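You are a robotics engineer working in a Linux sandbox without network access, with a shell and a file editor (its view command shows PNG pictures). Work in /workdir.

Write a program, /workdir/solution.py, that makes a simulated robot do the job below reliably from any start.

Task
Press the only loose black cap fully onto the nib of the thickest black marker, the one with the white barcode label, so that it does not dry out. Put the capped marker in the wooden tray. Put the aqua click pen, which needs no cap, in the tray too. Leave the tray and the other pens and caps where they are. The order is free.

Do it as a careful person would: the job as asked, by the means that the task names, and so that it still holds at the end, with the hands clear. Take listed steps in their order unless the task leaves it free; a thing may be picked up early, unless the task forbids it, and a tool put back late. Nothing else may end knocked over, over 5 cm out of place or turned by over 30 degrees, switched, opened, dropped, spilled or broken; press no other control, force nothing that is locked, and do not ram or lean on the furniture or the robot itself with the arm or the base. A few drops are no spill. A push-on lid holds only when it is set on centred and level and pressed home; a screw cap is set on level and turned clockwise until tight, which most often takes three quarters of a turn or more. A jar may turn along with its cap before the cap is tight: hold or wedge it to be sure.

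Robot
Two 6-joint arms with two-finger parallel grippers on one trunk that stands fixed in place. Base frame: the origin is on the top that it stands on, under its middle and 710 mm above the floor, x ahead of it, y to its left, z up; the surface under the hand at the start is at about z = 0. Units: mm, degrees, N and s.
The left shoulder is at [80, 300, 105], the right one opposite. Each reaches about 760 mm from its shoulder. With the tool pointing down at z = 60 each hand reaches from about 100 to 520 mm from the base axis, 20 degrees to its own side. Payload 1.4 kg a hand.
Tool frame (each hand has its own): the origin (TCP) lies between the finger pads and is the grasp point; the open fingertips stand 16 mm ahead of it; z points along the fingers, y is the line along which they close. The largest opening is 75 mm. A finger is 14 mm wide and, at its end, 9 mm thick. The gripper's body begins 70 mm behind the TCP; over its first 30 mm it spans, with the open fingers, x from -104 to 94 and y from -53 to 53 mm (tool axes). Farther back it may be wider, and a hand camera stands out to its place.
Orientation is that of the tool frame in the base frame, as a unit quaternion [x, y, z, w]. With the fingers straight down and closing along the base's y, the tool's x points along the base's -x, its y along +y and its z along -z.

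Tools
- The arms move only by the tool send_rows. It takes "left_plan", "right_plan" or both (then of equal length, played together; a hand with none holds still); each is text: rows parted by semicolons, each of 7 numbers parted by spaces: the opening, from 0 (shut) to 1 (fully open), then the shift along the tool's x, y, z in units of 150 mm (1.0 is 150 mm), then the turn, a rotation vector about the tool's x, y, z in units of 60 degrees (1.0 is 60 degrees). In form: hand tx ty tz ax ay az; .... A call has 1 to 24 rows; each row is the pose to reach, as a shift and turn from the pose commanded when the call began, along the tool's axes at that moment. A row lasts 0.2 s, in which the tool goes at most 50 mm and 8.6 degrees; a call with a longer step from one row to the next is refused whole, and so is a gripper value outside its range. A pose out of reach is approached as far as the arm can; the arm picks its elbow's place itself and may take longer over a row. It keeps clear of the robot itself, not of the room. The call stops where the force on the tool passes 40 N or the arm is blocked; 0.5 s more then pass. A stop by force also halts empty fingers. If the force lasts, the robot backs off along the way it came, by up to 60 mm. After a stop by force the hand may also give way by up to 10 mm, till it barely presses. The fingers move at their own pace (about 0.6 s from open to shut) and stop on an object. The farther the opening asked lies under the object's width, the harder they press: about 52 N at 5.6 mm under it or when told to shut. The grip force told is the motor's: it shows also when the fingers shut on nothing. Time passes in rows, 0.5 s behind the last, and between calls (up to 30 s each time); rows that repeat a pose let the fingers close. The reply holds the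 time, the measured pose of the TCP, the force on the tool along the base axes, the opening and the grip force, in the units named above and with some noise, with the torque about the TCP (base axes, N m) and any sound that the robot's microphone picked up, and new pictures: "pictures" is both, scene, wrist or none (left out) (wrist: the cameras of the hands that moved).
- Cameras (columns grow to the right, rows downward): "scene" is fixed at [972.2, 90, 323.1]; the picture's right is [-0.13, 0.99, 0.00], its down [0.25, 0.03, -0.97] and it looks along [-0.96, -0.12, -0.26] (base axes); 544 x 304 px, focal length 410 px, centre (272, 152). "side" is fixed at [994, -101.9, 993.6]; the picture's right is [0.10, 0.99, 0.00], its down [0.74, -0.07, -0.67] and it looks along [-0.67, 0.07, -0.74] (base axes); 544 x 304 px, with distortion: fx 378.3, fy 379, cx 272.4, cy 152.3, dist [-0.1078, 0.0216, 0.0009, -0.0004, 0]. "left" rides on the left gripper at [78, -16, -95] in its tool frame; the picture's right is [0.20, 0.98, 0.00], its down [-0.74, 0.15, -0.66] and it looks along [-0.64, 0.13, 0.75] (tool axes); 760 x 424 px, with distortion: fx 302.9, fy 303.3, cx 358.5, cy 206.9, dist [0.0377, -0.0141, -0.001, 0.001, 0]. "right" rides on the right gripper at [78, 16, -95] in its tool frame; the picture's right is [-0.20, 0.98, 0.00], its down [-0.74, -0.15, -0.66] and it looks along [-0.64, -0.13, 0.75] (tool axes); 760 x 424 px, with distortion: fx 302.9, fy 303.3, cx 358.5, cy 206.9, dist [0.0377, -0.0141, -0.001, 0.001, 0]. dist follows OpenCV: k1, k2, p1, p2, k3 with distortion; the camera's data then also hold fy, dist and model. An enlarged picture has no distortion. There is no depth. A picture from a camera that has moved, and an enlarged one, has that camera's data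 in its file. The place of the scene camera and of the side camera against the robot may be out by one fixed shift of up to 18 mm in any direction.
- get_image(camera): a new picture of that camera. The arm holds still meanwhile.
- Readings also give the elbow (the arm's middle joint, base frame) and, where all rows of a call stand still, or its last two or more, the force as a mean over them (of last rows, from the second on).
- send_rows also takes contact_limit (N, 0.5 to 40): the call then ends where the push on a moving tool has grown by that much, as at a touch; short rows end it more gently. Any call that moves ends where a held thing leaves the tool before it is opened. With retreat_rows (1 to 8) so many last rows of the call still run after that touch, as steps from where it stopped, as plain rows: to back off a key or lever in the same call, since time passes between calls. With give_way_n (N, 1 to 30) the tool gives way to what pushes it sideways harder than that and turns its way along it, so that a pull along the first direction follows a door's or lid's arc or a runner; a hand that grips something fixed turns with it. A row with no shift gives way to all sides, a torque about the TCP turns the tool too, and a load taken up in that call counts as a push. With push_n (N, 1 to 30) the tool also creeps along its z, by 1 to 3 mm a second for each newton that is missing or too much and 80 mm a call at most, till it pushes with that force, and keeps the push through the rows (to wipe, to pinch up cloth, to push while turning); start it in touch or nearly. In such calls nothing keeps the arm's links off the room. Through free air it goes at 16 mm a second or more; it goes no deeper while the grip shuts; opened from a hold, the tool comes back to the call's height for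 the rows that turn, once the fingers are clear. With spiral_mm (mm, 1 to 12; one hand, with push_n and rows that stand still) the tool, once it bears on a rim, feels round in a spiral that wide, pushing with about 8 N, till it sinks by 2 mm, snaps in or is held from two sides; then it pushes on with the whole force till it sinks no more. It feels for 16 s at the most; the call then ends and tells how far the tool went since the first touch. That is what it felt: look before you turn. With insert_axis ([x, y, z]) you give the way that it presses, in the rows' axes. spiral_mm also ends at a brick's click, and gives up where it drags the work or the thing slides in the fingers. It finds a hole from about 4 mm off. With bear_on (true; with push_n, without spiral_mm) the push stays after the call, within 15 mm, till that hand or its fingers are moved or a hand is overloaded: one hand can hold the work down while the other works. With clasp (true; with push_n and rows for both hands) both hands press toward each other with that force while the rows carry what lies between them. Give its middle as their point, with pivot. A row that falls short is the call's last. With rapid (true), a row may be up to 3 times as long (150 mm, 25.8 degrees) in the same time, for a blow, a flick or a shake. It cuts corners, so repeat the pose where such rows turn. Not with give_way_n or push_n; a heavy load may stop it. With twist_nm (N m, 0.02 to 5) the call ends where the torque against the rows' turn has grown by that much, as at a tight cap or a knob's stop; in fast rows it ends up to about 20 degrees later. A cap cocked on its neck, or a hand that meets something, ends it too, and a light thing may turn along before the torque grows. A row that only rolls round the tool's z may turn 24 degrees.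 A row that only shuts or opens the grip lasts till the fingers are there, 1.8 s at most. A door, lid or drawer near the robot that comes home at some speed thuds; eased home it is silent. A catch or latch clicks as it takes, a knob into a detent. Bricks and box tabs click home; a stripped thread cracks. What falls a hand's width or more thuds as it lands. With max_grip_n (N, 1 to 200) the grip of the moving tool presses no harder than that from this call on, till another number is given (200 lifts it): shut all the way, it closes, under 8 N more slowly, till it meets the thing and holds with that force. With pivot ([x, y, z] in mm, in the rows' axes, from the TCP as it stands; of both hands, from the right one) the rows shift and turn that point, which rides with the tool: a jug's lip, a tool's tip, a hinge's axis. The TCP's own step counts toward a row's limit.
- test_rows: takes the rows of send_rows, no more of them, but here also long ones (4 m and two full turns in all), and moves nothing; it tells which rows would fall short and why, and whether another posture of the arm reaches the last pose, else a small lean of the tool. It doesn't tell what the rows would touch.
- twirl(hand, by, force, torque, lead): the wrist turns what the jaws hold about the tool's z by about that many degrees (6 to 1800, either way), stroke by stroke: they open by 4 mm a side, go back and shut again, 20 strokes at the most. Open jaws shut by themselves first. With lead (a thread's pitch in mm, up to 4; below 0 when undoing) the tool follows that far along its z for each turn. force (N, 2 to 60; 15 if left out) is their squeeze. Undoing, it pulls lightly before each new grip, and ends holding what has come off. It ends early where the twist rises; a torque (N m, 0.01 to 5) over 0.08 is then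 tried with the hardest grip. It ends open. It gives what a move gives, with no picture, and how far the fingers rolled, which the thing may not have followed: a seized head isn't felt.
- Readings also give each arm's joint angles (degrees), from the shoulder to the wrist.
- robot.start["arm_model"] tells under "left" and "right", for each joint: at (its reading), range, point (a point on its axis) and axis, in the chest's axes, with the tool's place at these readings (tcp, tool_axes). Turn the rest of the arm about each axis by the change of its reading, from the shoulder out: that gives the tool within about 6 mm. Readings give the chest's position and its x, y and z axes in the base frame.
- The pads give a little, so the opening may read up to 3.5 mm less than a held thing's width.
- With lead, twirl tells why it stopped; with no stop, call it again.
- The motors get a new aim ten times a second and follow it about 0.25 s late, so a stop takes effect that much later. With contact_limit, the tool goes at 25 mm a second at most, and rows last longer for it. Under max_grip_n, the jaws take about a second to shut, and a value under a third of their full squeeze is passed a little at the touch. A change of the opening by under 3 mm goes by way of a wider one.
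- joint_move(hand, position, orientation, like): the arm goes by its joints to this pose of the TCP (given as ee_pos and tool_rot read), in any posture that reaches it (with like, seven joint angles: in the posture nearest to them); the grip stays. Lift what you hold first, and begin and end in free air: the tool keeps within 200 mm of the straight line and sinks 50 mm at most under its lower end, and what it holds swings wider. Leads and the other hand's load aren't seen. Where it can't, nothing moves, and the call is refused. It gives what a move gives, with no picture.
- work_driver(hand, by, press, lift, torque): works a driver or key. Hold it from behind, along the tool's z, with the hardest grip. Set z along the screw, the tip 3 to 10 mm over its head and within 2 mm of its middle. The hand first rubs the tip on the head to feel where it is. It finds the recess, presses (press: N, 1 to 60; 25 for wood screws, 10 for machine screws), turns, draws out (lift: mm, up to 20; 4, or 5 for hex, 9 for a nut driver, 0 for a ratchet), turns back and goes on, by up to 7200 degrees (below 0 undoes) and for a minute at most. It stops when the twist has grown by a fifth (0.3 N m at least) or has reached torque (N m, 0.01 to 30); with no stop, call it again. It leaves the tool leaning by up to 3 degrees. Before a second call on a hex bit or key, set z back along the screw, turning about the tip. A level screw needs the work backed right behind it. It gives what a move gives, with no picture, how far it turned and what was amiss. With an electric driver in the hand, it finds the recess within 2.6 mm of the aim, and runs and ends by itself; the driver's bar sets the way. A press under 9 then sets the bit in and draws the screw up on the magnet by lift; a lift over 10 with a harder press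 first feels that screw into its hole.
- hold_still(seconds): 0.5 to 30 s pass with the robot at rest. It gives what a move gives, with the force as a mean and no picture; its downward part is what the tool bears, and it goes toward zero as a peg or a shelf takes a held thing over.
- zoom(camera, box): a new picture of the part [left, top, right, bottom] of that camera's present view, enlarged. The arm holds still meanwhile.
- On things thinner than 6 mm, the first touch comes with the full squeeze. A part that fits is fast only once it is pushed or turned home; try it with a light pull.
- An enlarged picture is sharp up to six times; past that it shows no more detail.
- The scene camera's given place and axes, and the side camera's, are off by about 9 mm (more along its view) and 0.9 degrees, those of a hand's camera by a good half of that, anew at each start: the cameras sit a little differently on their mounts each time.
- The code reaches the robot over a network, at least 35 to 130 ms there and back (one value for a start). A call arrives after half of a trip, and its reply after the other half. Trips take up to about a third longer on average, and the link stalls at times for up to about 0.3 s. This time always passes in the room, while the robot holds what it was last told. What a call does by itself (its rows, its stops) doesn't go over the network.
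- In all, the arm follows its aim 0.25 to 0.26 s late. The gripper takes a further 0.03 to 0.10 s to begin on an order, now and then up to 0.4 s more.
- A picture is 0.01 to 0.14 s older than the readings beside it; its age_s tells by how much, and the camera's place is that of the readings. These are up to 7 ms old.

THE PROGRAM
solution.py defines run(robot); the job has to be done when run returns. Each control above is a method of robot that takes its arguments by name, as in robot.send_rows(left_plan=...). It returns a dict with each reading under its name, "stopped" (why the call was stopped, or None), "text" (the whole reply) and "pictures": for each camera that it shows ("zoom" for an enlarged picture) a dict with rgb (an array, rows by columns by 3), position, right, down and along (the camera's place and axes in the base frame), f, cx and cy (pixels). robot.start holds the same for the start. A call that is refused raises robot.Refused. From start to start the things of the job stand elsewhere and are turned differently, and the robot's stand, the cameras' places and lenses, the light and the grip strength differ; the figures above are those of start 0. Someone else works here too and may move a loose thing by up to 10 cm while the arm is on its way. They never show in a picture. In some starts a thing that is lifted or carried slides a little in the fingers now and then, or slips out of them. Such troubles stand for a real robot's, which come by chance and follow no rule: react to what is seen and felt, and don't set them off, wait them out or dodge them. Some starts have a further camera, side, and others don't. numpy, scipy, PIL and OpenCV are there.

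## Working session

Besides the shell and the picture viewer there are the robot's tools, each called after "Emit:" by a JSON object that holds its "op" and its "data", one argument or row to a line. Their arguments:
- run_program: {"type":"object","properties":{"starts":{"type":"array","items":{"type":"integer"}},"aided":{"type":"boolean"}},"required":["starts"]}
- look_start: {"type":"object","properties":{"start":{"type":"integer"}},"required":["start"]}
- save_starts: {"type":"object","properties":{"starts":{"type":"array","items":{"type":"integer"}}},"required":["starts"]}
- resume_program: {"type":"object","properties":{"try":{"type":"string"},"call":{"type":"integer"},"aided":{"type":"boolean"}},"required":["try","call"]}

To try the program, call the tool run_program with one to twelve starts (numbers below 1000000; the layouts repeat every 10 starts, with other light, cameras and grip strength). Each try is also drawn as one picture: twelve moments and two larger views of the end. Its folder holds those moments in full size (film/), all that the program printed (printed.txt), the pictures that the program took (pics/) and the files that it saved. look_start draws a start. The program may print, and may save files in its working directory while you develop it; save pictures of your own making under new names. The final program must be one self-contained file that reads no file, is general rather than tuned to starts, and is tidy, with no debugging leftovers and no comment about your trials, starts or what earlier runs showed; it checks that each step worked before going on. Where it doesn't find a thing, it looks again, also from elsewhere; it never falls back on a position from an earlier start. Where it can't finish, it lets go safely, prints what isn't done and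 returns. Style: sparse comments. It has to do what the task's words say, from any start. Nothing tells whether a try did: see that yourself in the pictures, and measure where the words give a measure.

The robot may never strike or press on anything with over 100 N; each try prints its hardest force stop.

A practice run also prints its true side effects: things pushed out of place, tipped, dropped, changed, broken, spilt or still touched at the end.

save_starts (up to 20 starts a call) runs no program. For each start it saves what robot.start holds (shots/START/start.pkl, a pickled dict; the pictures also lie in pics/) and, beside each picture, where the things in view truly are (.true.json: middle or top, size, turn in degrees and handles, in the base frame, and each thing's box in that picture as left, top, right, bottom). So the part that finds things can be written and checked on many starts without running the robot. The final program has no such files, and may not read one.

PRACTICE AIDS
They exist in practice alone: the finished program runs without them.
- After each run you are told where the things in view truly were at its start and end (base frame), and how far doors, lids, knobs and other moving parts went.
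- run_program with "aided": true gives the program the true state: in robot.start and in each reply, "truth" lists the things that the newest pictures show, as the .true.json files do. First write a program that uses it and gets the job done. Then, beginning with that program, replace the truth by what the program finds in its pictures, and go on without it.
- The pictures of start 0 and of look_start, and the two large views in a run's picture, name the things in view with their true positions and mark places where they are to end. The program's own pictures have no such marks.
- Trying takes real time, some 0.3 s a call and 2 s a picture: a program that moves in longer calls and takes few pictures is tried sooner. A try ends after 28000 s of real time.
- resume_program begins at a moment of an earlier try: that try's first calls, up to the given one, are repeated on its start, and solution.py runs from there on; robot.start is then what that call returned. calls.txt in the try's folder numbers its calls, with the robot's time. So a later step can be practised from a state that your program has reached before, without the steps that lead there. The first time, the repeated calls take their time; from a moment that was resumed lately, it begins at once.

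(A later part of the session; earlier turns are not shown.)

```bash
cd /workdir; cat src/p1.py
```

```text
"""Cap the thick marker, then lay it and the aqua pen in the wooden tray. Units: mm, degrees, N."""
from dataclasses import dataclass

import cv2
import numpy as np
from scipy.ndimage import map_coordinates
from scipy.optimize import least_squares
from scipy.spatial.transform import Rotation as Rot

HANDS = ('left', 'right')
OTHER = {'left': 'right', 'right': 'left'}
SIDE = {'left': 1, 'right': -1}
UP = np.array([0, 0, 1.0])
FULL_OPENING = 75.0
CARRY_HEIGHT = 72.0


class Setback(Exception):
    """A step did not work; the job goes on from what is then seen and held."""


class NotFound(Setback):
    def __init__(self, thing):
        super().__init__(f'the {thing.name} is not found')
        self.thing = thing


# ---------------------------------------------------------------- geometry

def norm(v):
    return np.linalg.norm(v)


def unit(v):
    return np.asarray(v, float) / norm(v)


def level(v):
    return unit([v[0], v[1], 0])


def heading(azimuth):
    return np.array([np.cos(np.radians(azimuth)), np.sin(np.radians(azimuth)), 0])


def turn(axis, degrees):
    return Rot.from_rotvec(unit(axis) * degrees, degrees=True).as_matrix()


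def angle(a, b):
    return np.degrees(np.arccos(np.clip(unit(a) @ unit(b), -1, 1)))


def at_height(p, z):
    return np.array([p[0], p[1], z], float)


def triad(a, towards):
    a = unit(a)
    u = unit(towards - a * (a @ towards))
    return np.column_stack([a, u, np.cross(a, u)])


def pitched(sign, pitch):
    """Tool direction of a level axis between the pads; a positive pitch lowers the camera's side."""
    return sign * np.array([np.cos(np.radians(pitch)), 0, -np.sin(np.radians(pitch))])


def aligned(in_tool, direction, roll=0.0):
    """Tool rotation that takes in_tool to direction, the hand upright and then rolled about it."""
    return turn(direction, roll) @ triad(direction, UP) @ triad(in_tool, -UP).T


# ---------------------------------------------------------------- arms

# Collision spheres (x, y, z, radius): the hand in its tool frame, the trunk in the base frame.
HAND_SPHERES = np.array([(0, 0, -4, 16), (-28, 0, -48, 32), (-44, 0, -125, 38), (30, 0, -118, 24), (88, 0, -115, 34)]
                        + [(x, y, -87, 31) for x in (-74, -16) for y in (-24, 24)], float)
TRUNK_SPHERES = np.array([(0, 0, 10, 52), (0, 0, 65, 40)] + [(0, 0, z, 24) for z in range(110, 560, 30)], float)


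def clearance(a, b):
    return (np.linalg.norm(a[:, None, :3] - b[:, :3], axis=2) - a[:, 3:] - b[:, 3]).min()


class Arm:
    def __init__(self, model, chest):
        self.live = [i for i, axis in enumerate(model['axis']) if norm(axis) > .5]
        self.home = np.array(model['at'])[self.live]
        self.low, self.high = np.array(model['range'])[self.live].T
        self.points = np.array(model['point'])[self.live] + chest
        self.axes = np.array([unit(model['axis'][i]) for i in self.live])
        self.tcp = np.array(model['tcp']) + chest
        self.tool = Rot.from_matrix(np.array(model['tool_axes']).T).as_matrix()
        self.base = at_height(self.points[0], 0)

    def forward(self, q):
        """Tool position and rotation, and each joint's point and axis."""
        R, t, points, axes = np.eye(3), np.zeros(3), [], []
        turns = Rot.from_rotvec(self.axes * (q - self.home)[:, None], degrees=True).as_matrix()
        for point, axis, Q in zip(self.points, self.axes, turns):
            points.append(R @ point + t)
            axes.append(R @ axis)
            t, R = t + R @ (point - Q @ point), R @ Q
        return R @ self.tcp + t, R @ self.tool, np.array(points), np.array(axes)

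    def solve(self, p, R, q=None):
        """Joint angles for a pose, and the degrees left to the nearest limit (below 0: out of reach)."""
        if q is None:
            wrist = p + R @ [-44, 0, -165] - self.base
            q = self.home.copy()
            q[0] = np.degrees(np.arctan2(wrist[1], wrist[0])) * self.axes[0, 2]
        for _ in range(40):
            p1, R1, points, axes = self.forward(q)
            error = np.r_[p - p1, 200 * Rot.from_matrix(R @ R1.T).as_rotvec()]
            if norm(error) < .1:
                return q, np.minimum(q - self.low, self.high - q).min()
            J = np.vstack([np.cross(axes, p1 - points).T, 200 * axes.T])
            step = np.degrees(np.linalg.solve(J.T @ J + 100 * np.eye(6), J.T @ error))
            moved = np.clip(q + step * min(1, 25 / np.abs(step).max()), self.low, self.high)
            if norm(moved - q) < 1e-3:
                break
            q = moved
        return q, -1.0

    def spheres(self, q):
        p, R, points, _ = self.forward(q)
        links = np.vstack([np.linspace(points[1], points[2], 7), np.linspace(points[2], points[3], 7), points[4:]])
        return np.vstack([np.c_[p + HAND_SPHERES[:, :3] @ R.T, HAND_SPHERES[:, 3]],
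                          np.c_[links, np.full(len(links), 48)]])

    def fixtures(self):
        return np.vstack([TRUNK_SPHERES, [(*self.base[:2], z, 50) for z in (20, 70)]])

    def ease(self, p, R):
        """How freely the arm takes a pose: the lesser of joint margin and room for the hand."""
        q, margin = self.solve(p, R)
        if margin < 0:
            return margin
        return min(margin, clearance(self.spheres(q)[:len(HAND_SPHERES)], self.fixtures()))

    def sweep(self, q0, q1):
        """Joint-space path in steps that fit one row, with the tool's height changing evenly."""
        count = 2
        while True:
            joints = np.linspace(q0, q1, count + 1)
            poses = [self.forward(q)[:2] for q in joints]
            heights = np.linspace(poses[0][0][2], poses[-1][0][2], count + 1)
            poses = [(at_height(p, z), R) for (p, R), z in zip(poses, heights)]
            excess = max(max(norm(b[0] - a[0]) / 36, np.degrees(Rot.from_matrix(a[1].T @ b[1]).magnitude()) / 7)
                         for a, b in zip(poses, poses[1:]))
            if excess <= 1:
                return poses[1:], np.array([self.spheres(q) for q in joints[1:]])
            count = max(count + 1, int(count * excess))


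class Rig:
    """The robot's controls in base-frame terms, with the latest readings."""

    def __init__(self, robot):
        self.robot = robot
        self.state = dict(robot.start)
        chest = np.array(self.state['chest position'])
        self.arms = {hand: Arm(self.state['arm_model'][hand], chest) for hand in HANDS}
        self.opening = dict.fromkeys(HANDS, 1.0)
        self.held = dict.fromkeys(HANDS)  # (thing, its axis in the tool frame)
        self.last_seen = {}
        self.sounds = []

    def pose(self, hand):
        return np.array(self.state[hand + '_ee_pos'], float), Rot.from_quat(self.state[hand + '_tool_rot']).as_matrix()

    def joints(self, hand):
        return np.array(self.state[hand + '_joint angles'], float)[self.arms[hand].live]

    def gap(self, hand):
        return self.state[hand + '_finger_gap']

    def spheres(self, hand):
        return self.arms[hand].spheres(self.joints(hand))

    def note(self, reply):
        self.state.update(reply)
        self.sounds += [line for line in reply['text'].splitlines() if 'heard' in line]
        for hand in HANDS:
            if self.held[hand] and self.gap(hand) < .9 * self.held[hand][0].radius:
                thing = self.forget_hold(hand)
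                raise Setback(f'the {thing.name} slipped from the {hand} hand')

    def held_axis(self, hand):
        return self.held[hand][1].to_base(*self.pose(hand))

    def forget_hold(self, hand):
        thing, axis = self.held[hand][0], self.held_axis(hand)
        self.last_seen[thing] = Axis.through(at_height(axis.at(thing.grip), thing.radius), level(axis.direction), thing.grip)
        self.held[hand] = None
        return thing

    def play(self, paths, origins=None, **options):
        """Follow equally long lists of poses; returns whether a contact_limit ended it."""
        origins = origins or {hand: self.pose(hand) for hand in paths}
        count = len(next(iter(paths.values())))
        for first in range(0, count, 24):
            plans = {}
            for hand, path in paths.items():
                p0, R0 = path[first - 1] if first else origins[hand]
                rows = [(self.opening[hand], *(R0.T @ (p - p0) / 150),
                         *(Rot.from_matrix(R0.T @ R).as_rotvec(degrees=True) / 60)) for p, R in path[first:first + 24]]
                plans[hand + '_plan'] = '; '.join(' '.join('%.5f' % v for v in row) for row in rows)
            self.note(self.robot.send_rows(**plans, **options))
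            if self.state['stopped']:
                if 'contact_limit' in options:
                    return True
                raise Setback(self.state['stopped'])
        return False

    def glide(self, hand, p, R=None, step=25.0, **options):
        """Straight move."""
        p0, R0 = self.pose(hand)
        spin = Rot.from_matrix(np.eye(3) if R is None else R0.T @ R).as_rotvec()
        count = int(np.ceil(max(norm(p - p0) / step, np.degrees(norm(spin)) / 5, 1)))
        path = [(p0 + (p - p0) * t, R0 @ Rot.from_rotvec(spin * t).as_matrix()) for t in np.arange(1, count + 1) / count]
        return self.play({hand: path}, **options)

    def travel(self, hand, p, R):
        """Rise, swing over clear of the trunk and the other arm, and come down."""
        arm = self.arms[hand]
        p0, R0 = self.pose(hand)
        height = max(p0[2], p[2], CARRY_HEIGHT)
        if arm.solve(at_height(p0, height), R0, self.joints(hand))[1] >= 0:
            self.rise(hand, height)
        else:
            self.rise(hand, CARRY_HEIGHT)
        goal, margin = arm.solve(at_height(p, height), R)
        if margin < 0:
            goal, margin = arm.solve(p, R)
        if margin < 0:
            raise Setback('a pose is out of reach')
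        start = self.joints(hand)
        path, swept = arm.sweep(start, goal)
        if clearance(swept[:, :len(HAND_SPHERES)].reshape(-1, 4), arm.fixtures()) < 5:
            # Roll the wrist out in front, away from the trunk.
            via = arm.solve(at_height(arm.base + 330 * heading(-25 * SIDE[hand]), height), R)[0]
            legs = [start, np.r_[via[:5], start[5]], np.r_[via[:5], goal[5]], goal]
            legs = [arm.sweep(a, b) for a, b in zip(legs, legs[1:])]
            path, swept = sum((leg[0] for leg in legs), []), np.vstack([leg[1] for leg in legs])
        self.make_room(OTHER[hand], swept.reshape(-1, 4))
        self.play({hand: path})
        if norm(self.pose(hand)[0] - p) > 3:
            self.glide(hand, p, R)

    def make_room(self, hand, swept):
        """Swing an arm outwards until it is clear of the given spheres."""
        arm, start = self.arms[hand], self.joints(hand)
        for swing in range(0, 100, 8):
            goal = start + np.eye(6)[0] * swing * SIDE[hand] * arm.axes[0, 2]
            if clearance(arm.spheres(goal), swept) > 25:
                break
        if swing:
            self.play({hand: arm.sweep(start, goal)[0]})

    def rise(self, hand, height):
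        p = self.pose(hand)[0]
        if p[2] < height - 8:
            self.glide(hand, at_height(p, height), step=15)

    def touch_down(self, hand, expected):
        """Lower the hand until it bears on something; returns how far above the expected height that is."""
        for _ in range(4):
            before = self.pose(hand)[0]
            touched = self.glide(hand, at_height(before, min(expected - 14, before[2] - 8)), step=3, contact_limit=4)
            z = self.pose(hand)[0][2]
            if touched and (z < expected + 4 or z > before[2] - 1.5):
                break
        return z - expected

    def grip(self, hand, gap):
        self.opening[hand] = gap / FULL_OPENING
        self.play({hand: [self.pose(hand)]})

    def wait(self, seconds):
        self.note(self.robot.hold_still(seconds=seconds))

    def picture(self, hand, box=None):
        if box is None:
            return self.robot.get_image(camera=hand)['pictures'][hand]
        return self.robot.zoom(camera=hand, box=[int(v) for v in box])['pictures']['zoom']
```

```bash
cd /workdir; cat src/p4.py; cat dev.py
```

```text
# ---------------------------------------------------------------- the job

# A grasp is a hand and the direction, in its tool frame, in which the thing's stations grow.
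ANY_GRASP = [(hand, pitched(sign, pitch)) for pitch in (0, 12, 24, -15, 34) for hand in HANDS for sign in (1, -1)]
CAP_GRASPS = [('right', pitched(-1, pitch)) for pitch in (-15, -8, -22, 0)]
NIB_GRASPS = [('left', pitched(1, pitch)) for pitch in (12, 22, 0)]
ROLLS = (0, 10, -10, 20, -20)
MIDDLE = np.array([270, -20, 0.0])
SURE = {CAP: .8, MARKER: .7, CAPPED: .7, PEN: .8, TRAY: .8}


def hold_of(thing, direction):
    return Axis.through(np.array([0, 0, 16.5 - thing.radius]), direction, thing.grip)


def flat_distance(a, b):
    return norm((a - b)[:2])


class Job:
    def __init__(self, robot):
        self.rig = Rig(robot)
        self.eyes = Eyes(self.rig)
        self.seen = self.rig.last_seen
        self.capped = False
        self.stowed = set()

    # ------------------------------------------------------------ looking

    def park(self, hand):
        rig = self.rig
        rig.opening[hand] = 1.0
        rig.travel(hand, np.array([290, 270 * SIDE[hand], 150.0]), aligned(pitched(1, 0), heading(180)))

    def overlook(self, spot, distance, hands=HANDS, wish=None, first_roll=0):
        """Bring a free hand's camera over a spot, or as near as it gets; wish is a (hand, rotation) to try first."""
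        rig = self.rig
        hands = sorted((hand for hand in hands if not rig.held[hand]), key=lambda hand: norm(rig.arms[hand].base - spot))
        if not hands:
            raise Setback('no hand is free to look')
        spot = at_height(spot, 8)
        for _ in range(25):
            options = [wish] if wish and wish[0] in hands else []
            options += [(hand, aligned(pitched(1, pitch), turn(UP, roll) @ level(rig.arms[hand].base - spot)))
                        for hand in hands for pitch in (0, 12, 24) for roll in (first_roll, 0, 40, -40, 80, -80)]
            for hand, R in options:
                p = spot - R @ [-22, 0, distance]
                if rig.arms[hand].ease(p, R) > 8:
                    rig.opening[hand] = 1.0
                    rig.travel(hand, p, R)
                    return hand
            spot = spot + 30 * level([300, 170 * SIDE[hands[0]] + .1, 0] - spot)
        raise Setback('no place to look from')

    def survey(self):
        """Calibrate the cameras, map the table and note where each thing seems to lie."""
        rig, best = self.rig, {}
        for hand in HANDS:
            rig.rise(hand, 148)
        for hand in HANDS:
            self.park(hand)
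        for hand in HANDS:
            for k, (x, y) in enumerate([(330, 130), (170, 170), (200, 20), (330, 260), (400, 60), (260, 100)]):
                if k > 2 and len(self.eyes.mounts[hand]) > 2:
                    break
                spot = np.array([x, y * SIDE[hand], 0.0])
                self.overlook(spot, 142, [hand])
                view = self.eyes.look(hand)
                for thing in (CAP, MARKER, PEN, TRAY):
                    if best.get(thing, 0) < .9:
                        for quality, axis in sightings(view, thing, spot, 240)[:1]:
                            if quality > best.get(thing, .45):
                                best[thing], self.seen[thing] = quality, axis
            self.park(hand)

    def examine(self, thing, axis, grasps):
        """Look closely at a lead, following it if it has moved. Returns the thing's axis, or None."""
        doubts = 0
        for _ in range(6):
            spot = axis.at(thing.length / 2)
            grasp = None if doubts else self.first_reachable(thing, axis, grasps)
            wish = grasp and (grasp[0], aligned(grasp[1], level(axis.direction)))
            hand = self.overlook(spot, 142 if thing is TRAY else 105, wish=wish, first_roll=-40 * doubts)
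            found = sightings(self.eyes.look(hand), thing, spot, 135)
            if not found or found[0][0] < .4:
                return None
            quality, axis = found[0]
            if flat_distance(axis.at(thing.length / 2), spot) > 40:
                continue
            if thing.black:
                quality, axis = best_match(self.eyes.look(hand, axis, (0, thing.length), 20), thing, axis, 8)
            if quality > SURE[thing]:
                self.seen[thing] = axis = axis.levelled(thing.grip)
                return axis
            doubts += 1
            if doubts > 1 or quality < .35:
                break
        return None

    def find(self, thing, grasps=()):
        """Search the table, beginning where the thing was last seen."""
        origin, tried = MIDDLE, []
        if thing in self.seen:
            origin = self.seen[thing].at(thing.grip)
            axis = self.examine(thing, self.seen[thing], grasps)
            if axis:
                return axis
        spots = [np.array([x, y, 0.0]) for x in (150, 270, 390) for y in (-300, -180, -60, 60, 180, 300)]
        for spot in sorted(spots, key=lambda spot: flat_distance(spot, origin)):
            view = self.eyes.look(self.overlook(spot, 142))
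            for quality, lead in sightings(view, thing, spot, 240)[:2]:
                place = lead.at(thing.length / 2)
                if quality > .45 and (quality > .85 or all(flat_distance(place, other) > 40 for other in tried)):
                    tried.append(place)
                    axis = self.examine(thing, lead, grasps)
                    if axis:
                        return axis
        raise NotFound(thing)

    # ------------------------------------------------------------ picking up and putting down

    def reachable(self, hand, hold, axis, station, rolls=(0,), margin=10):
        """The first roll about the axis with which the hand can come down on it, or None."""
        arm = self.rig.arms[hand]
        for roll in rolls:
            p, R = pose_for(hold, axis.levelled(station), station, roll)
            if arm.ease(p, R) > margin and arm.ease(at_height(p, CARRY_HEIGHT), R) > margin / 3:
                return roll
        return None

    def first_reachable(self, thing, axis, grasps, rolls=(0,), margin=10):
        for roll in rolls:
            for hand, direction in grasps:
                if self.reachable(hand, hold_of(thing, direction), axis, thing.grip, [roll], margin) is not None:
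                    return hand, direction, roll
        return None

    def look_down(self, hand, thing, axis):
        """The thing's axis seen from just above it, or None if it is no longer there."""
        if thing.black:
            quality, seen = match(self.eyes.look(hand, axis, (0, thing.length), 22), thing, axis, 16)
            return seen.levelled(thing.grip) if quality > .55 else None
        for quality, seen in sightings(self.eyes.look(hand), thing, axis.at(thing.grip), 80):
            if quality > .7 and flat_distance(seen.at(thing.grip), axis.at(thing.grip)) < 40:
                return seen if seen.direction @ axis.direction > 0 else seen.flipped(thing.length)
        return None

    def pick(self, thing, hand, direction, roll):
        """Take the thing from where it was last seen; returns whether it is held."""
        rig, axis, hold = self.rig, self.seen[thing], hold_of(thing, direction)
        for step, rise in enumerate((36, 20, 20, 20, 20)):
            p, R = pose_for(hold, axis, thing.grip, roll)
            p = p + rise * UP + level(R[:, 0]) * max(thing.length / 2 - 44, 0)
            rig.opening[hand] = (2 * thing.radius + (20 if step else 36)) / FULL_OPENING
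            (rig.glide if step else rig.travel)(hand, p, R)
            before, axis = axis, self.look_down(hand, thing, axis)
            if axis is None:
                rig.rise(hand, CARRY_HEIGHT)
                return False
            self.seen[thing] = axis
            if step and flat_distance(axis.at(thing.grip), before.at(thing.grip)) < 4:
                break
        p, R = pose_for(hold, axis, thing.grip, roll)
        rig.glide(hand, p + 12 * UP, R, step=8)
        if rig.touch_down(hand, p[2]) < (8 if thing.black else 16):
            rig.grip(hand, 0)
            if -4.5 < rig.gap(hand) - 2 * thing.radius < 4.5:
                rig.held[hand] = thing, hold
                self.eyes.mark(thing, axis, bare=True)
                rig.rise(hand, CARRY_HEIGHT)
                return True
            rig.grip(hand, 2 * thing.radius + 20)
        rig.rise(hand, CARRY_HEIGHT)
        return False

    def lower(self, hand, p):
        rig = self.rig
        rig.glide(hand, p + 22 * UP, step=12)
        return rig.touch_down(hand, p[2])

    def let_go(self, hand):
        rig = self.rig
        self.eyes.mark(rig.held[hand][0], rig.held_axis(hand), bare=False)
        rig.forget_hold(hand)
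        rig.grip(hand, rig.gap(hand) + 13)
        rig.rise(hand, CARRY_HEIGHT)

    def lay_aside(self, hand, grasps=()):
        """Lay the held thing on bare table, where one of the given grasps can take it."""
        rig = self.rig
        thing, hold = rig.held[hand]
        azimuths = range(0, 360, 20)
        stations = np.linspace(0, thing.length, 7) - thing.grip
        ranked = self.eyes.roomiest([np.outer(stations, heading(azimuth)) for azimuth in azimuths], MIDDLE)
        for k, spot in ranked[:1500:3]:
            axis = Axis.through(at_height(spot, thing.radius), heading(azimuths[k]), thing.grip)
            if self.reachable(hand, hold, axis, thing.grip, margin=18) is None:
                continue
            if not grasps or self.first_reachable(thing, axis, grasps[:2], margin=28):
                p, R = pose_for(hold, axis, thing.grip)
                rig.travel(hand, at_height(p, CARRY_HEIGHT), R)
                self.lower(hand, p)
                return self.let_go(hand)
        raise Setback(f'no bare place for the {thing.name}')

    def fetch(self, thing, grasps):
        """Get the thing into one of the given grasps, if need be by way of a better place. Returns the hand."""
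        rig = self.rig
        for _ in range(6):
            axis = self.find(thing, grasps + ANY_GRASP)
            grasp = self.first_reachable(thing, axis, grasps)
            suits = grasp is not None
            grasp = grasp or self.first_reachable(thing, axis, ANY_GRASP) or self.first_reachable(thing, axis, ANY_GRASP, ROLLS, 2)
            if grasp is None:
                raise Setback(f'the {thing.name} lies out of reach')
            if rig.held[grasp[0]]:
                self.lay_aside(grasp[0])
            if self.pick(thing, *grasp):
                if suits:
                    return grasp[0]
                self.lay_aside(grasp[0], grasps)
        raise Setback(f'the {thing.name} could not be picked up')

    # ------------------------------------------------------------ capping

    def capping_line(self, attempt):
        """A level line from the cap's mouth along the marker, over bare table as the right camera sees it."""
        rig = self.rig
        direction = heading((160, 150, 170)[attempt % 3])
        line = Axis(np.array([0, 0, CARRY_HEIGHT - 5]), direction)
        cap_hold, marker_hold = rig.held['right'][1], rig.held['left'][1]
        p, R = pose_for(cap_hold, line.flipped(0), 0, 45)
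        camera = p + R @ self.eyes.lens['right'].position
        watched = line.at(np.linspace(-15, 45, 5))
        backdrop = camera + (watched - camera) * camera[2] / (camera[2] - line.origin[2])
        for _, spot in self.eyes.roomiest([np.vstack([backdrop, line.at(np.linspace(-35, 90, 6))])], MIDDLE):
            there = line.moved(spot)
            if (rig.arms['right'].ease(*pose_for(cap_hold, there.flipped(0), 0, 45)) > 22
                    and all(rig.arms['left'].ease(*pose_for(marker_hold, there, depth, 45)) > 22 for depth in (-15, SHOULDER))):
                return there
        raise Setback('no place to put the cap on')

    def put_cap_on(self, attempt):
        rig = self.rig
        while not (rig.held['left'] and rig.held['right']):
            self.fetch(*((MARKER, NIB_GRASPS) if rig.held['right'] else (CAP, CAP_GRASPS)))
        line = self.capping_line(attempt)
        coupling = Coupling(rig, self.eyes)
        rig.travel('right', *pose_for(rig.held['right'][1], line.flipped(0), 0, 45))
        if not coupling.see_cap(self.eyes.look('right', coupling.cap(), (0, 25), 20, show_held=True), 12):
            self.lay_aside('right', CAP_GRASPS)
            raise Setback('the cap is not held well')
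        rig.glide('right', *pose_for(rig.held['right'][1], line.flipped(0), 0, 45))
        p, R = pose_for(rig.held['left'][1], line, -10, 45)
        back = level(np.cross(line.direction, UP))
        rig.travel('left', p + 90 * back + 20 * line.direction, R)
        rig.glide('left', p - 38 * rig.pose('right')[1][:, 1] * np.sign(rig.pose('right')[1][:, 1] @ -back), R, step=15)
        try:
            coupling.line_up()
            coupling.seat()
            coupling.press()
        except Setback:
            coupling.part()
            raise
        self.capped = True
        hold = rig.held['left'][1]
        rig.held = {'left': (CAPPED, Axis.through(hold.at(SHOULDER), hold.direction, CAP.length)), 'right': None}
        rig.grip('right', 42)
        p, R = rig.pose('right')
        rig.glide('right', p - 55 * R[:, 2], step=10)
        self.park('right')

    # ------------------------------------------------------------ the tray

    def berths(self, thing, tray, lane):
        """The two ways round that the thing can lie along the tray."""
        middle = at_height(tray.at(TRAY.grip), tray.at(TRAY.grip)[2] - TRAY.radius + 4 + thing.radius) + lane
        return [Axis.through(middle, sign * level(tray.direction), thing.length / 2) for sign in (1, -1)]

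    def berth_for(self, hand, hold, thing, tray, lane, rolls, margin):
        for roll in rolls:
            for berth in self.berths(thing, tray, lane):
                if self.reachable(hand, hold, berth, thing.grip, [roll], margin) is not None:
                    return berth, roll
        return None

    def lane(self, thing, tray):
        """Offset from the tray's middle line, away from what already lies in it."""
        across = np.cross(UP, level(tray.direction))
        for other in self.stowed - {thing}:
            return across * np.copysign(21, across @ (tray.at(TRAY.grip) - self.seen[other].at(other.grip)))
        return across * np.copysign(15, across @ (MIDDLE - tray.at(TRAY.grip)))

    def stow(self, thing):
        rig = self.rig
        tray = self.find(TRAY)
        lane = self.lane(thing, tray)
        grasps = []
        for rolls, margin in ((ROLLS[:1], 12), (ROLLS, 5)):
            grasps = grasps or [(hand, direction) for hand, direction in ANY_GRASP
                                if self.berth_for(hand, hold_of(thing, direction), thing, tray, lane, rolls, margin)]
        if not grasps:
            raise Setback('the tray is out of reach')
        hand = next((hand for hand in HANDS if rig.held[hand]), None)
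        if hand and not self.berth_for(hand, rig.held[hand][1], thing, tray, lane, ROLLS, 5):
            self.lay_aside(hand, grasps)
            hand = None
        hand = hand or self.fetch(thing, grasps)
        hold, low = rig.held[hand][1], False
        for _ in range(7):
            berth = self.berth_for(hand, hold, thing, tray, lane, ROLLS, 2)
            if berth is None:
                raise Setback('the tray has moved out of reach')
            p, R = pose_for(hold, berth[0], thing.grip, berth[1])
            (rig.glide if low else rig.travel)(hand, p + 32 * UP if low else at_height(p, CARRY_HEIGHT + 6), R)
            found = sightings(self.eyes.look(hand), TRAY, p, 120)
            if not found or found[0][0] < .6:
                rig.rise(hand, CARRY_HEIGHT)
                raise Setback('the tray is not where it was')
            moved = flat_distance(found[0][1].at(TRAY.grip), tray.at(TRAY.grip))
            turned = 90 - abs(90 - angle(found[0][1].direction, tray.direction))
            tray = found[0][1] if found[0][1].direction @ tray.direction > 0 else found[0][1].flipped(TRAY.length)
            across = np.cross(UP, level(tray.direction))
            self.seen[TRAY], lane = tray, across * np.copysign(norm(lane), across @ lane)
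            still = moved < 14 and turned < 8
            if low and still:
                berth = self.berth_for(hand, hold, thing, tray, lane, [berth[1]], 0) or berth
                p = pose_for(hold, berth[0], thing.grip, berth[1])[0]
                rig.glide(hand, p + 32 * UP)
                if self.lower(hand, p) < 13:
                    return self.let_go(hand)
                still = False
            low = still
        raise Setback(f'the {thing.name} could not be laid in the tray')

    def check_tray(self, things):
        """Note which of the things are seen lying wholly inside the tray."""
        self.stowed = set()
        tray = self.find(TRAY)
        hands = [min(HANDS, key=lambda hand: norm(self.rig.arms[hand].base - tray.at(TRAY.grip)))]
        for offset in (0, 45, -45):
            middle = tray.at(TRAY.grip)
            along = level(tray.direction) * np.sign(tray.direction @ (self.rig.arms[hands[0]].base - middle))
            wish = hands[0], aligned(pitched(1, 0), turn(UP, offset) @ along)
            view = self.eyes.look(self.overlook(middle, 120, hands, wish, offset))
            for _, tray in sightings(view, TRAY, middle, 60):
                frame = triad(level(tray.direction), UP)[:, [0, 2]]
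                inner = np.array([TRAY.length, TRAY_WIDTH]) / 2 - TRAY_WALL + 3
                for thing in set(things) - self.stowed:
                    for quality, axis in sightings(view, thing, middle, 75)[:1]:
                        ends = axis.at(np.array([.1, .9]) * thing.length) - tray.at(TRAY.grip)
                        if quality > SURE[thing] - .08 and (np.abs(ends @ frame) < inner).all():
                            self.stowed.add(thing)
                            self.seen[thing] = axis
            if self.stowed == set(things):
                break

    # ------------------------------------------------------------ the whole

    def work(self, attempt):
        if not self.capped:
            self.put_cap_on(attempt)
        wanted = [CAPPED, PEN]
        for thing in sorted(wanted, key=lambda thing: not any(held and held[0] is thing for held in self.rig.held.values())):
            if thing not in self.stowed:
                self.stow(thing)
                self.check_tray(self.stowed | {thing})
        if self.stowed != set(wanted):
            raise Setback('not both things are seen in the tray')

    def recover(self, setback):
        rig = self.rig
        for hand in HANDS:
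            rig.rise(hand, CARRY_HEIGHT)
        if isinstance(setback, NotFound):
            for hand in HANDS:
                if rig.held[hand]:
                    self.lay_aside(hand)
            if setback.thing is CAPPED:
                self.find(MARKER)
                self.capped = False

    def finish(self):
        for hand in HANDS:
            if self.rig.held[hand]:
                self.lay_aside(hand)
        for hand in HANDS:
            self.park(hand)


def run(robot):
    job = Job(robot)
    job.survey()
    setback = None
    for attempt in range(12):
        try:
            if setback:
                job.recover(setback)
            job.work(attempt)
            break
        except (Setback, robot.Refused) as error:
            setback = error
            print('Setback:', error)
    job.finish()
    undone = ['the marker is not capped'] * (not job.capped)
    undone += [f'the {thing.name} is not in the tray' for thing in (CAPPED, PEN) if thing not in job.stowed]
    print('Not done: ' + '; '.join(undone) if undone else 'Done: the capped marker and the aqua pen lie in the tray.')
import pickle,os,time,traceback,functools
np.set_printoptions(precision=1,suppress=True,linewidth=180)
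LOG=[]; STACK=[]; RIG=[]; LINES=[]; NCALL=[0]
_print=print
def say(*a):
    t=RIG[0].state['t'] if RIG else 0
    LINES.append('%5.0f c%-3d p%-3d '%(t,NCALL[0],len(LOG))+' '*len(STACK)+' '.join(map(str,a)))
def print(*a): say('!!',*a); _print(*a)
def fmt(x):
    if isinstance(x,Thing): return x.name
    if isinstance(x,Axis): return 'Ax(%s az%.0f el%.0f)'%(x.origin.round().astype(int),np.degrees(np.arctan2(x.direction[1],x.direction[0])),np.degrees(np.arcsin(x.direction[2])))
    if isinstance(x,float): return '%.2f'%x
    if isinstance(x,np.ndarray): return str(x.round(2))
    if isinstance(x,(list,tuple,set)): return '['+' '.join(map(fmt,x))+']' if len(x)<4 else '..'
    if isinstance(x,View): return ''
    return str(x)
def trace(owner,name,enter=False,post=None):
    f=getattr(owner,name) if owner else globals()[name]
    @functools.wraps(f)
    def g(*a,**k):
        args=' '.join(fmt(x) for x in (a[1:] if owner else a))
        if enter: say('>',name,args)
        STACK.append(name)
        try: r=f(*a,**k)
        finally: STACK.pop()
        if post: 
            m=post(a,r)
            if m: say(name,m)
        elif not enter or r is not None: say(name,'' if enter else args,'->',fmt(r))
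        return r
    if owner: setattr(owner,name,g)
    else: globals()[name]=g
_picture=Rig.picture
def picture(self,hand,box=None):
    p=_picture(self,hand,box); NCALL[0]+=1
    st={k:v for k,v in self.state.items() if k not in('pictures','arm_model','text')}
    LOG.append(dict(hand=hand,box=box,state=st,cam={k:v for k,v in p.items() if k!='rgb'},jpg=cv2.imencode('.png',np.asarray(p['rgb']))[1],tag='/'.join(STACK),held={h:v and (v[0].name,v[1].origin,v[1].direction) for h,v in self.held.items()}))
    return p
Rig.picture=picture
_note=Rig.note
def note(self,reply):
    NCALL[0]+=1
    if not RIG: RIG.append(self)
    ex=[l[:150] for l in reply['text'].split('\n') if l and not any(l.startswith(k) for k in('t:','left_','right_','chest','left joints','right joints')) and 'by as much as was asked' not in l]
    if ex: say('TEXT',ex)
    _note(self,reply)
Rig.note=note
if 'Job' in globals():
    for n in('survey','find','pick','lay_aside','put_cap_on','stow','recover','finish'): trace(Job,n,True)
    trace(Job,'examine',post=lambda a,r:a[1].name+' '+fmt(r)); trace(Job,'look_down',post=lambda a,r:fmt(r)); trace(Job,'capping_line')
    trace(Job,'check_tray',True,post=lambda a,r:fmt(a[0].stowed))
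    trace(None,'sightings',post=lambda a,r:a[1].name+' '+fmt(r[:1]))
    trace(None,'match',post=lambda a,r:'' if 'sightings' in STACK else fmt(r))
    trace(Rig,'touch_down',post=lambda a,r:'%.1f z=%.1f F=%s'%(r,a[0].pose(a[1])[0][2],a[0].state[a[1]+'_wrist_force']))
    trace(Rig,'grip',post=lambda a,r:'%s %.0f gap %.1f f %.0f'%(a[1],a[2],a[0].gap(a[1]),a[0].state[a[1]+'_grip_force']))
    trace(Coupling,'see_cap',post=lambda a,r:'%s %s'%(r,fmt(a[0].rig.held['right'][1])))
    def cp(c):
        R=c.rig.pose('right')[1]; m=c.marker(); cap=c.cap(); d=c.depth(); o=m.at(max(d,8))-cap.origin; o-=cap.direction*(o@cap.direction)
        return 'depth %.1f off %s ang %.1f'%(d,R.T@o,angle(m.direction,-cap.direction))
    trace(Coupling,'see_nib',post=lambda a,r:'%s %s'%(r,cp(a[0])))
    def dr(a,r):
        c=a[0]; S=c.rig.state
        if os.path.exists('/workdir/PICS'): c.eyes.look('right',c.cap(),(-45,14),14,show_held=True)
        return 'to %.0f F%.1f: %s Fm %.1f %.1f gaps %.1f %.1f'%(*a[1][-1][:2],cp(c),np.dot(S['left_wrist_force'],c.line.direction),np.dot(S['right_wrist_force'],c.line.direction),S['left_finger_gap'],S['right_finger_gap'])
    trace(Coupling,'drive',post=dr)
_run=run
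def run(robot):
    if 'arm_model' not in robot.start: robot.start['arm_model']=pickle.load(open('/workdir/shots/2/start.pkl','rb'))['arm_model']
    try: _run(robot)
    except Exception: say(traceback.format_exc()); raise
    finally:
        pickle.dump((LOG,robot.start['arm_model']),open('log.pkl','wb')); open('trace.txt','w').write('\n'.join(LINES)+'\n')
```

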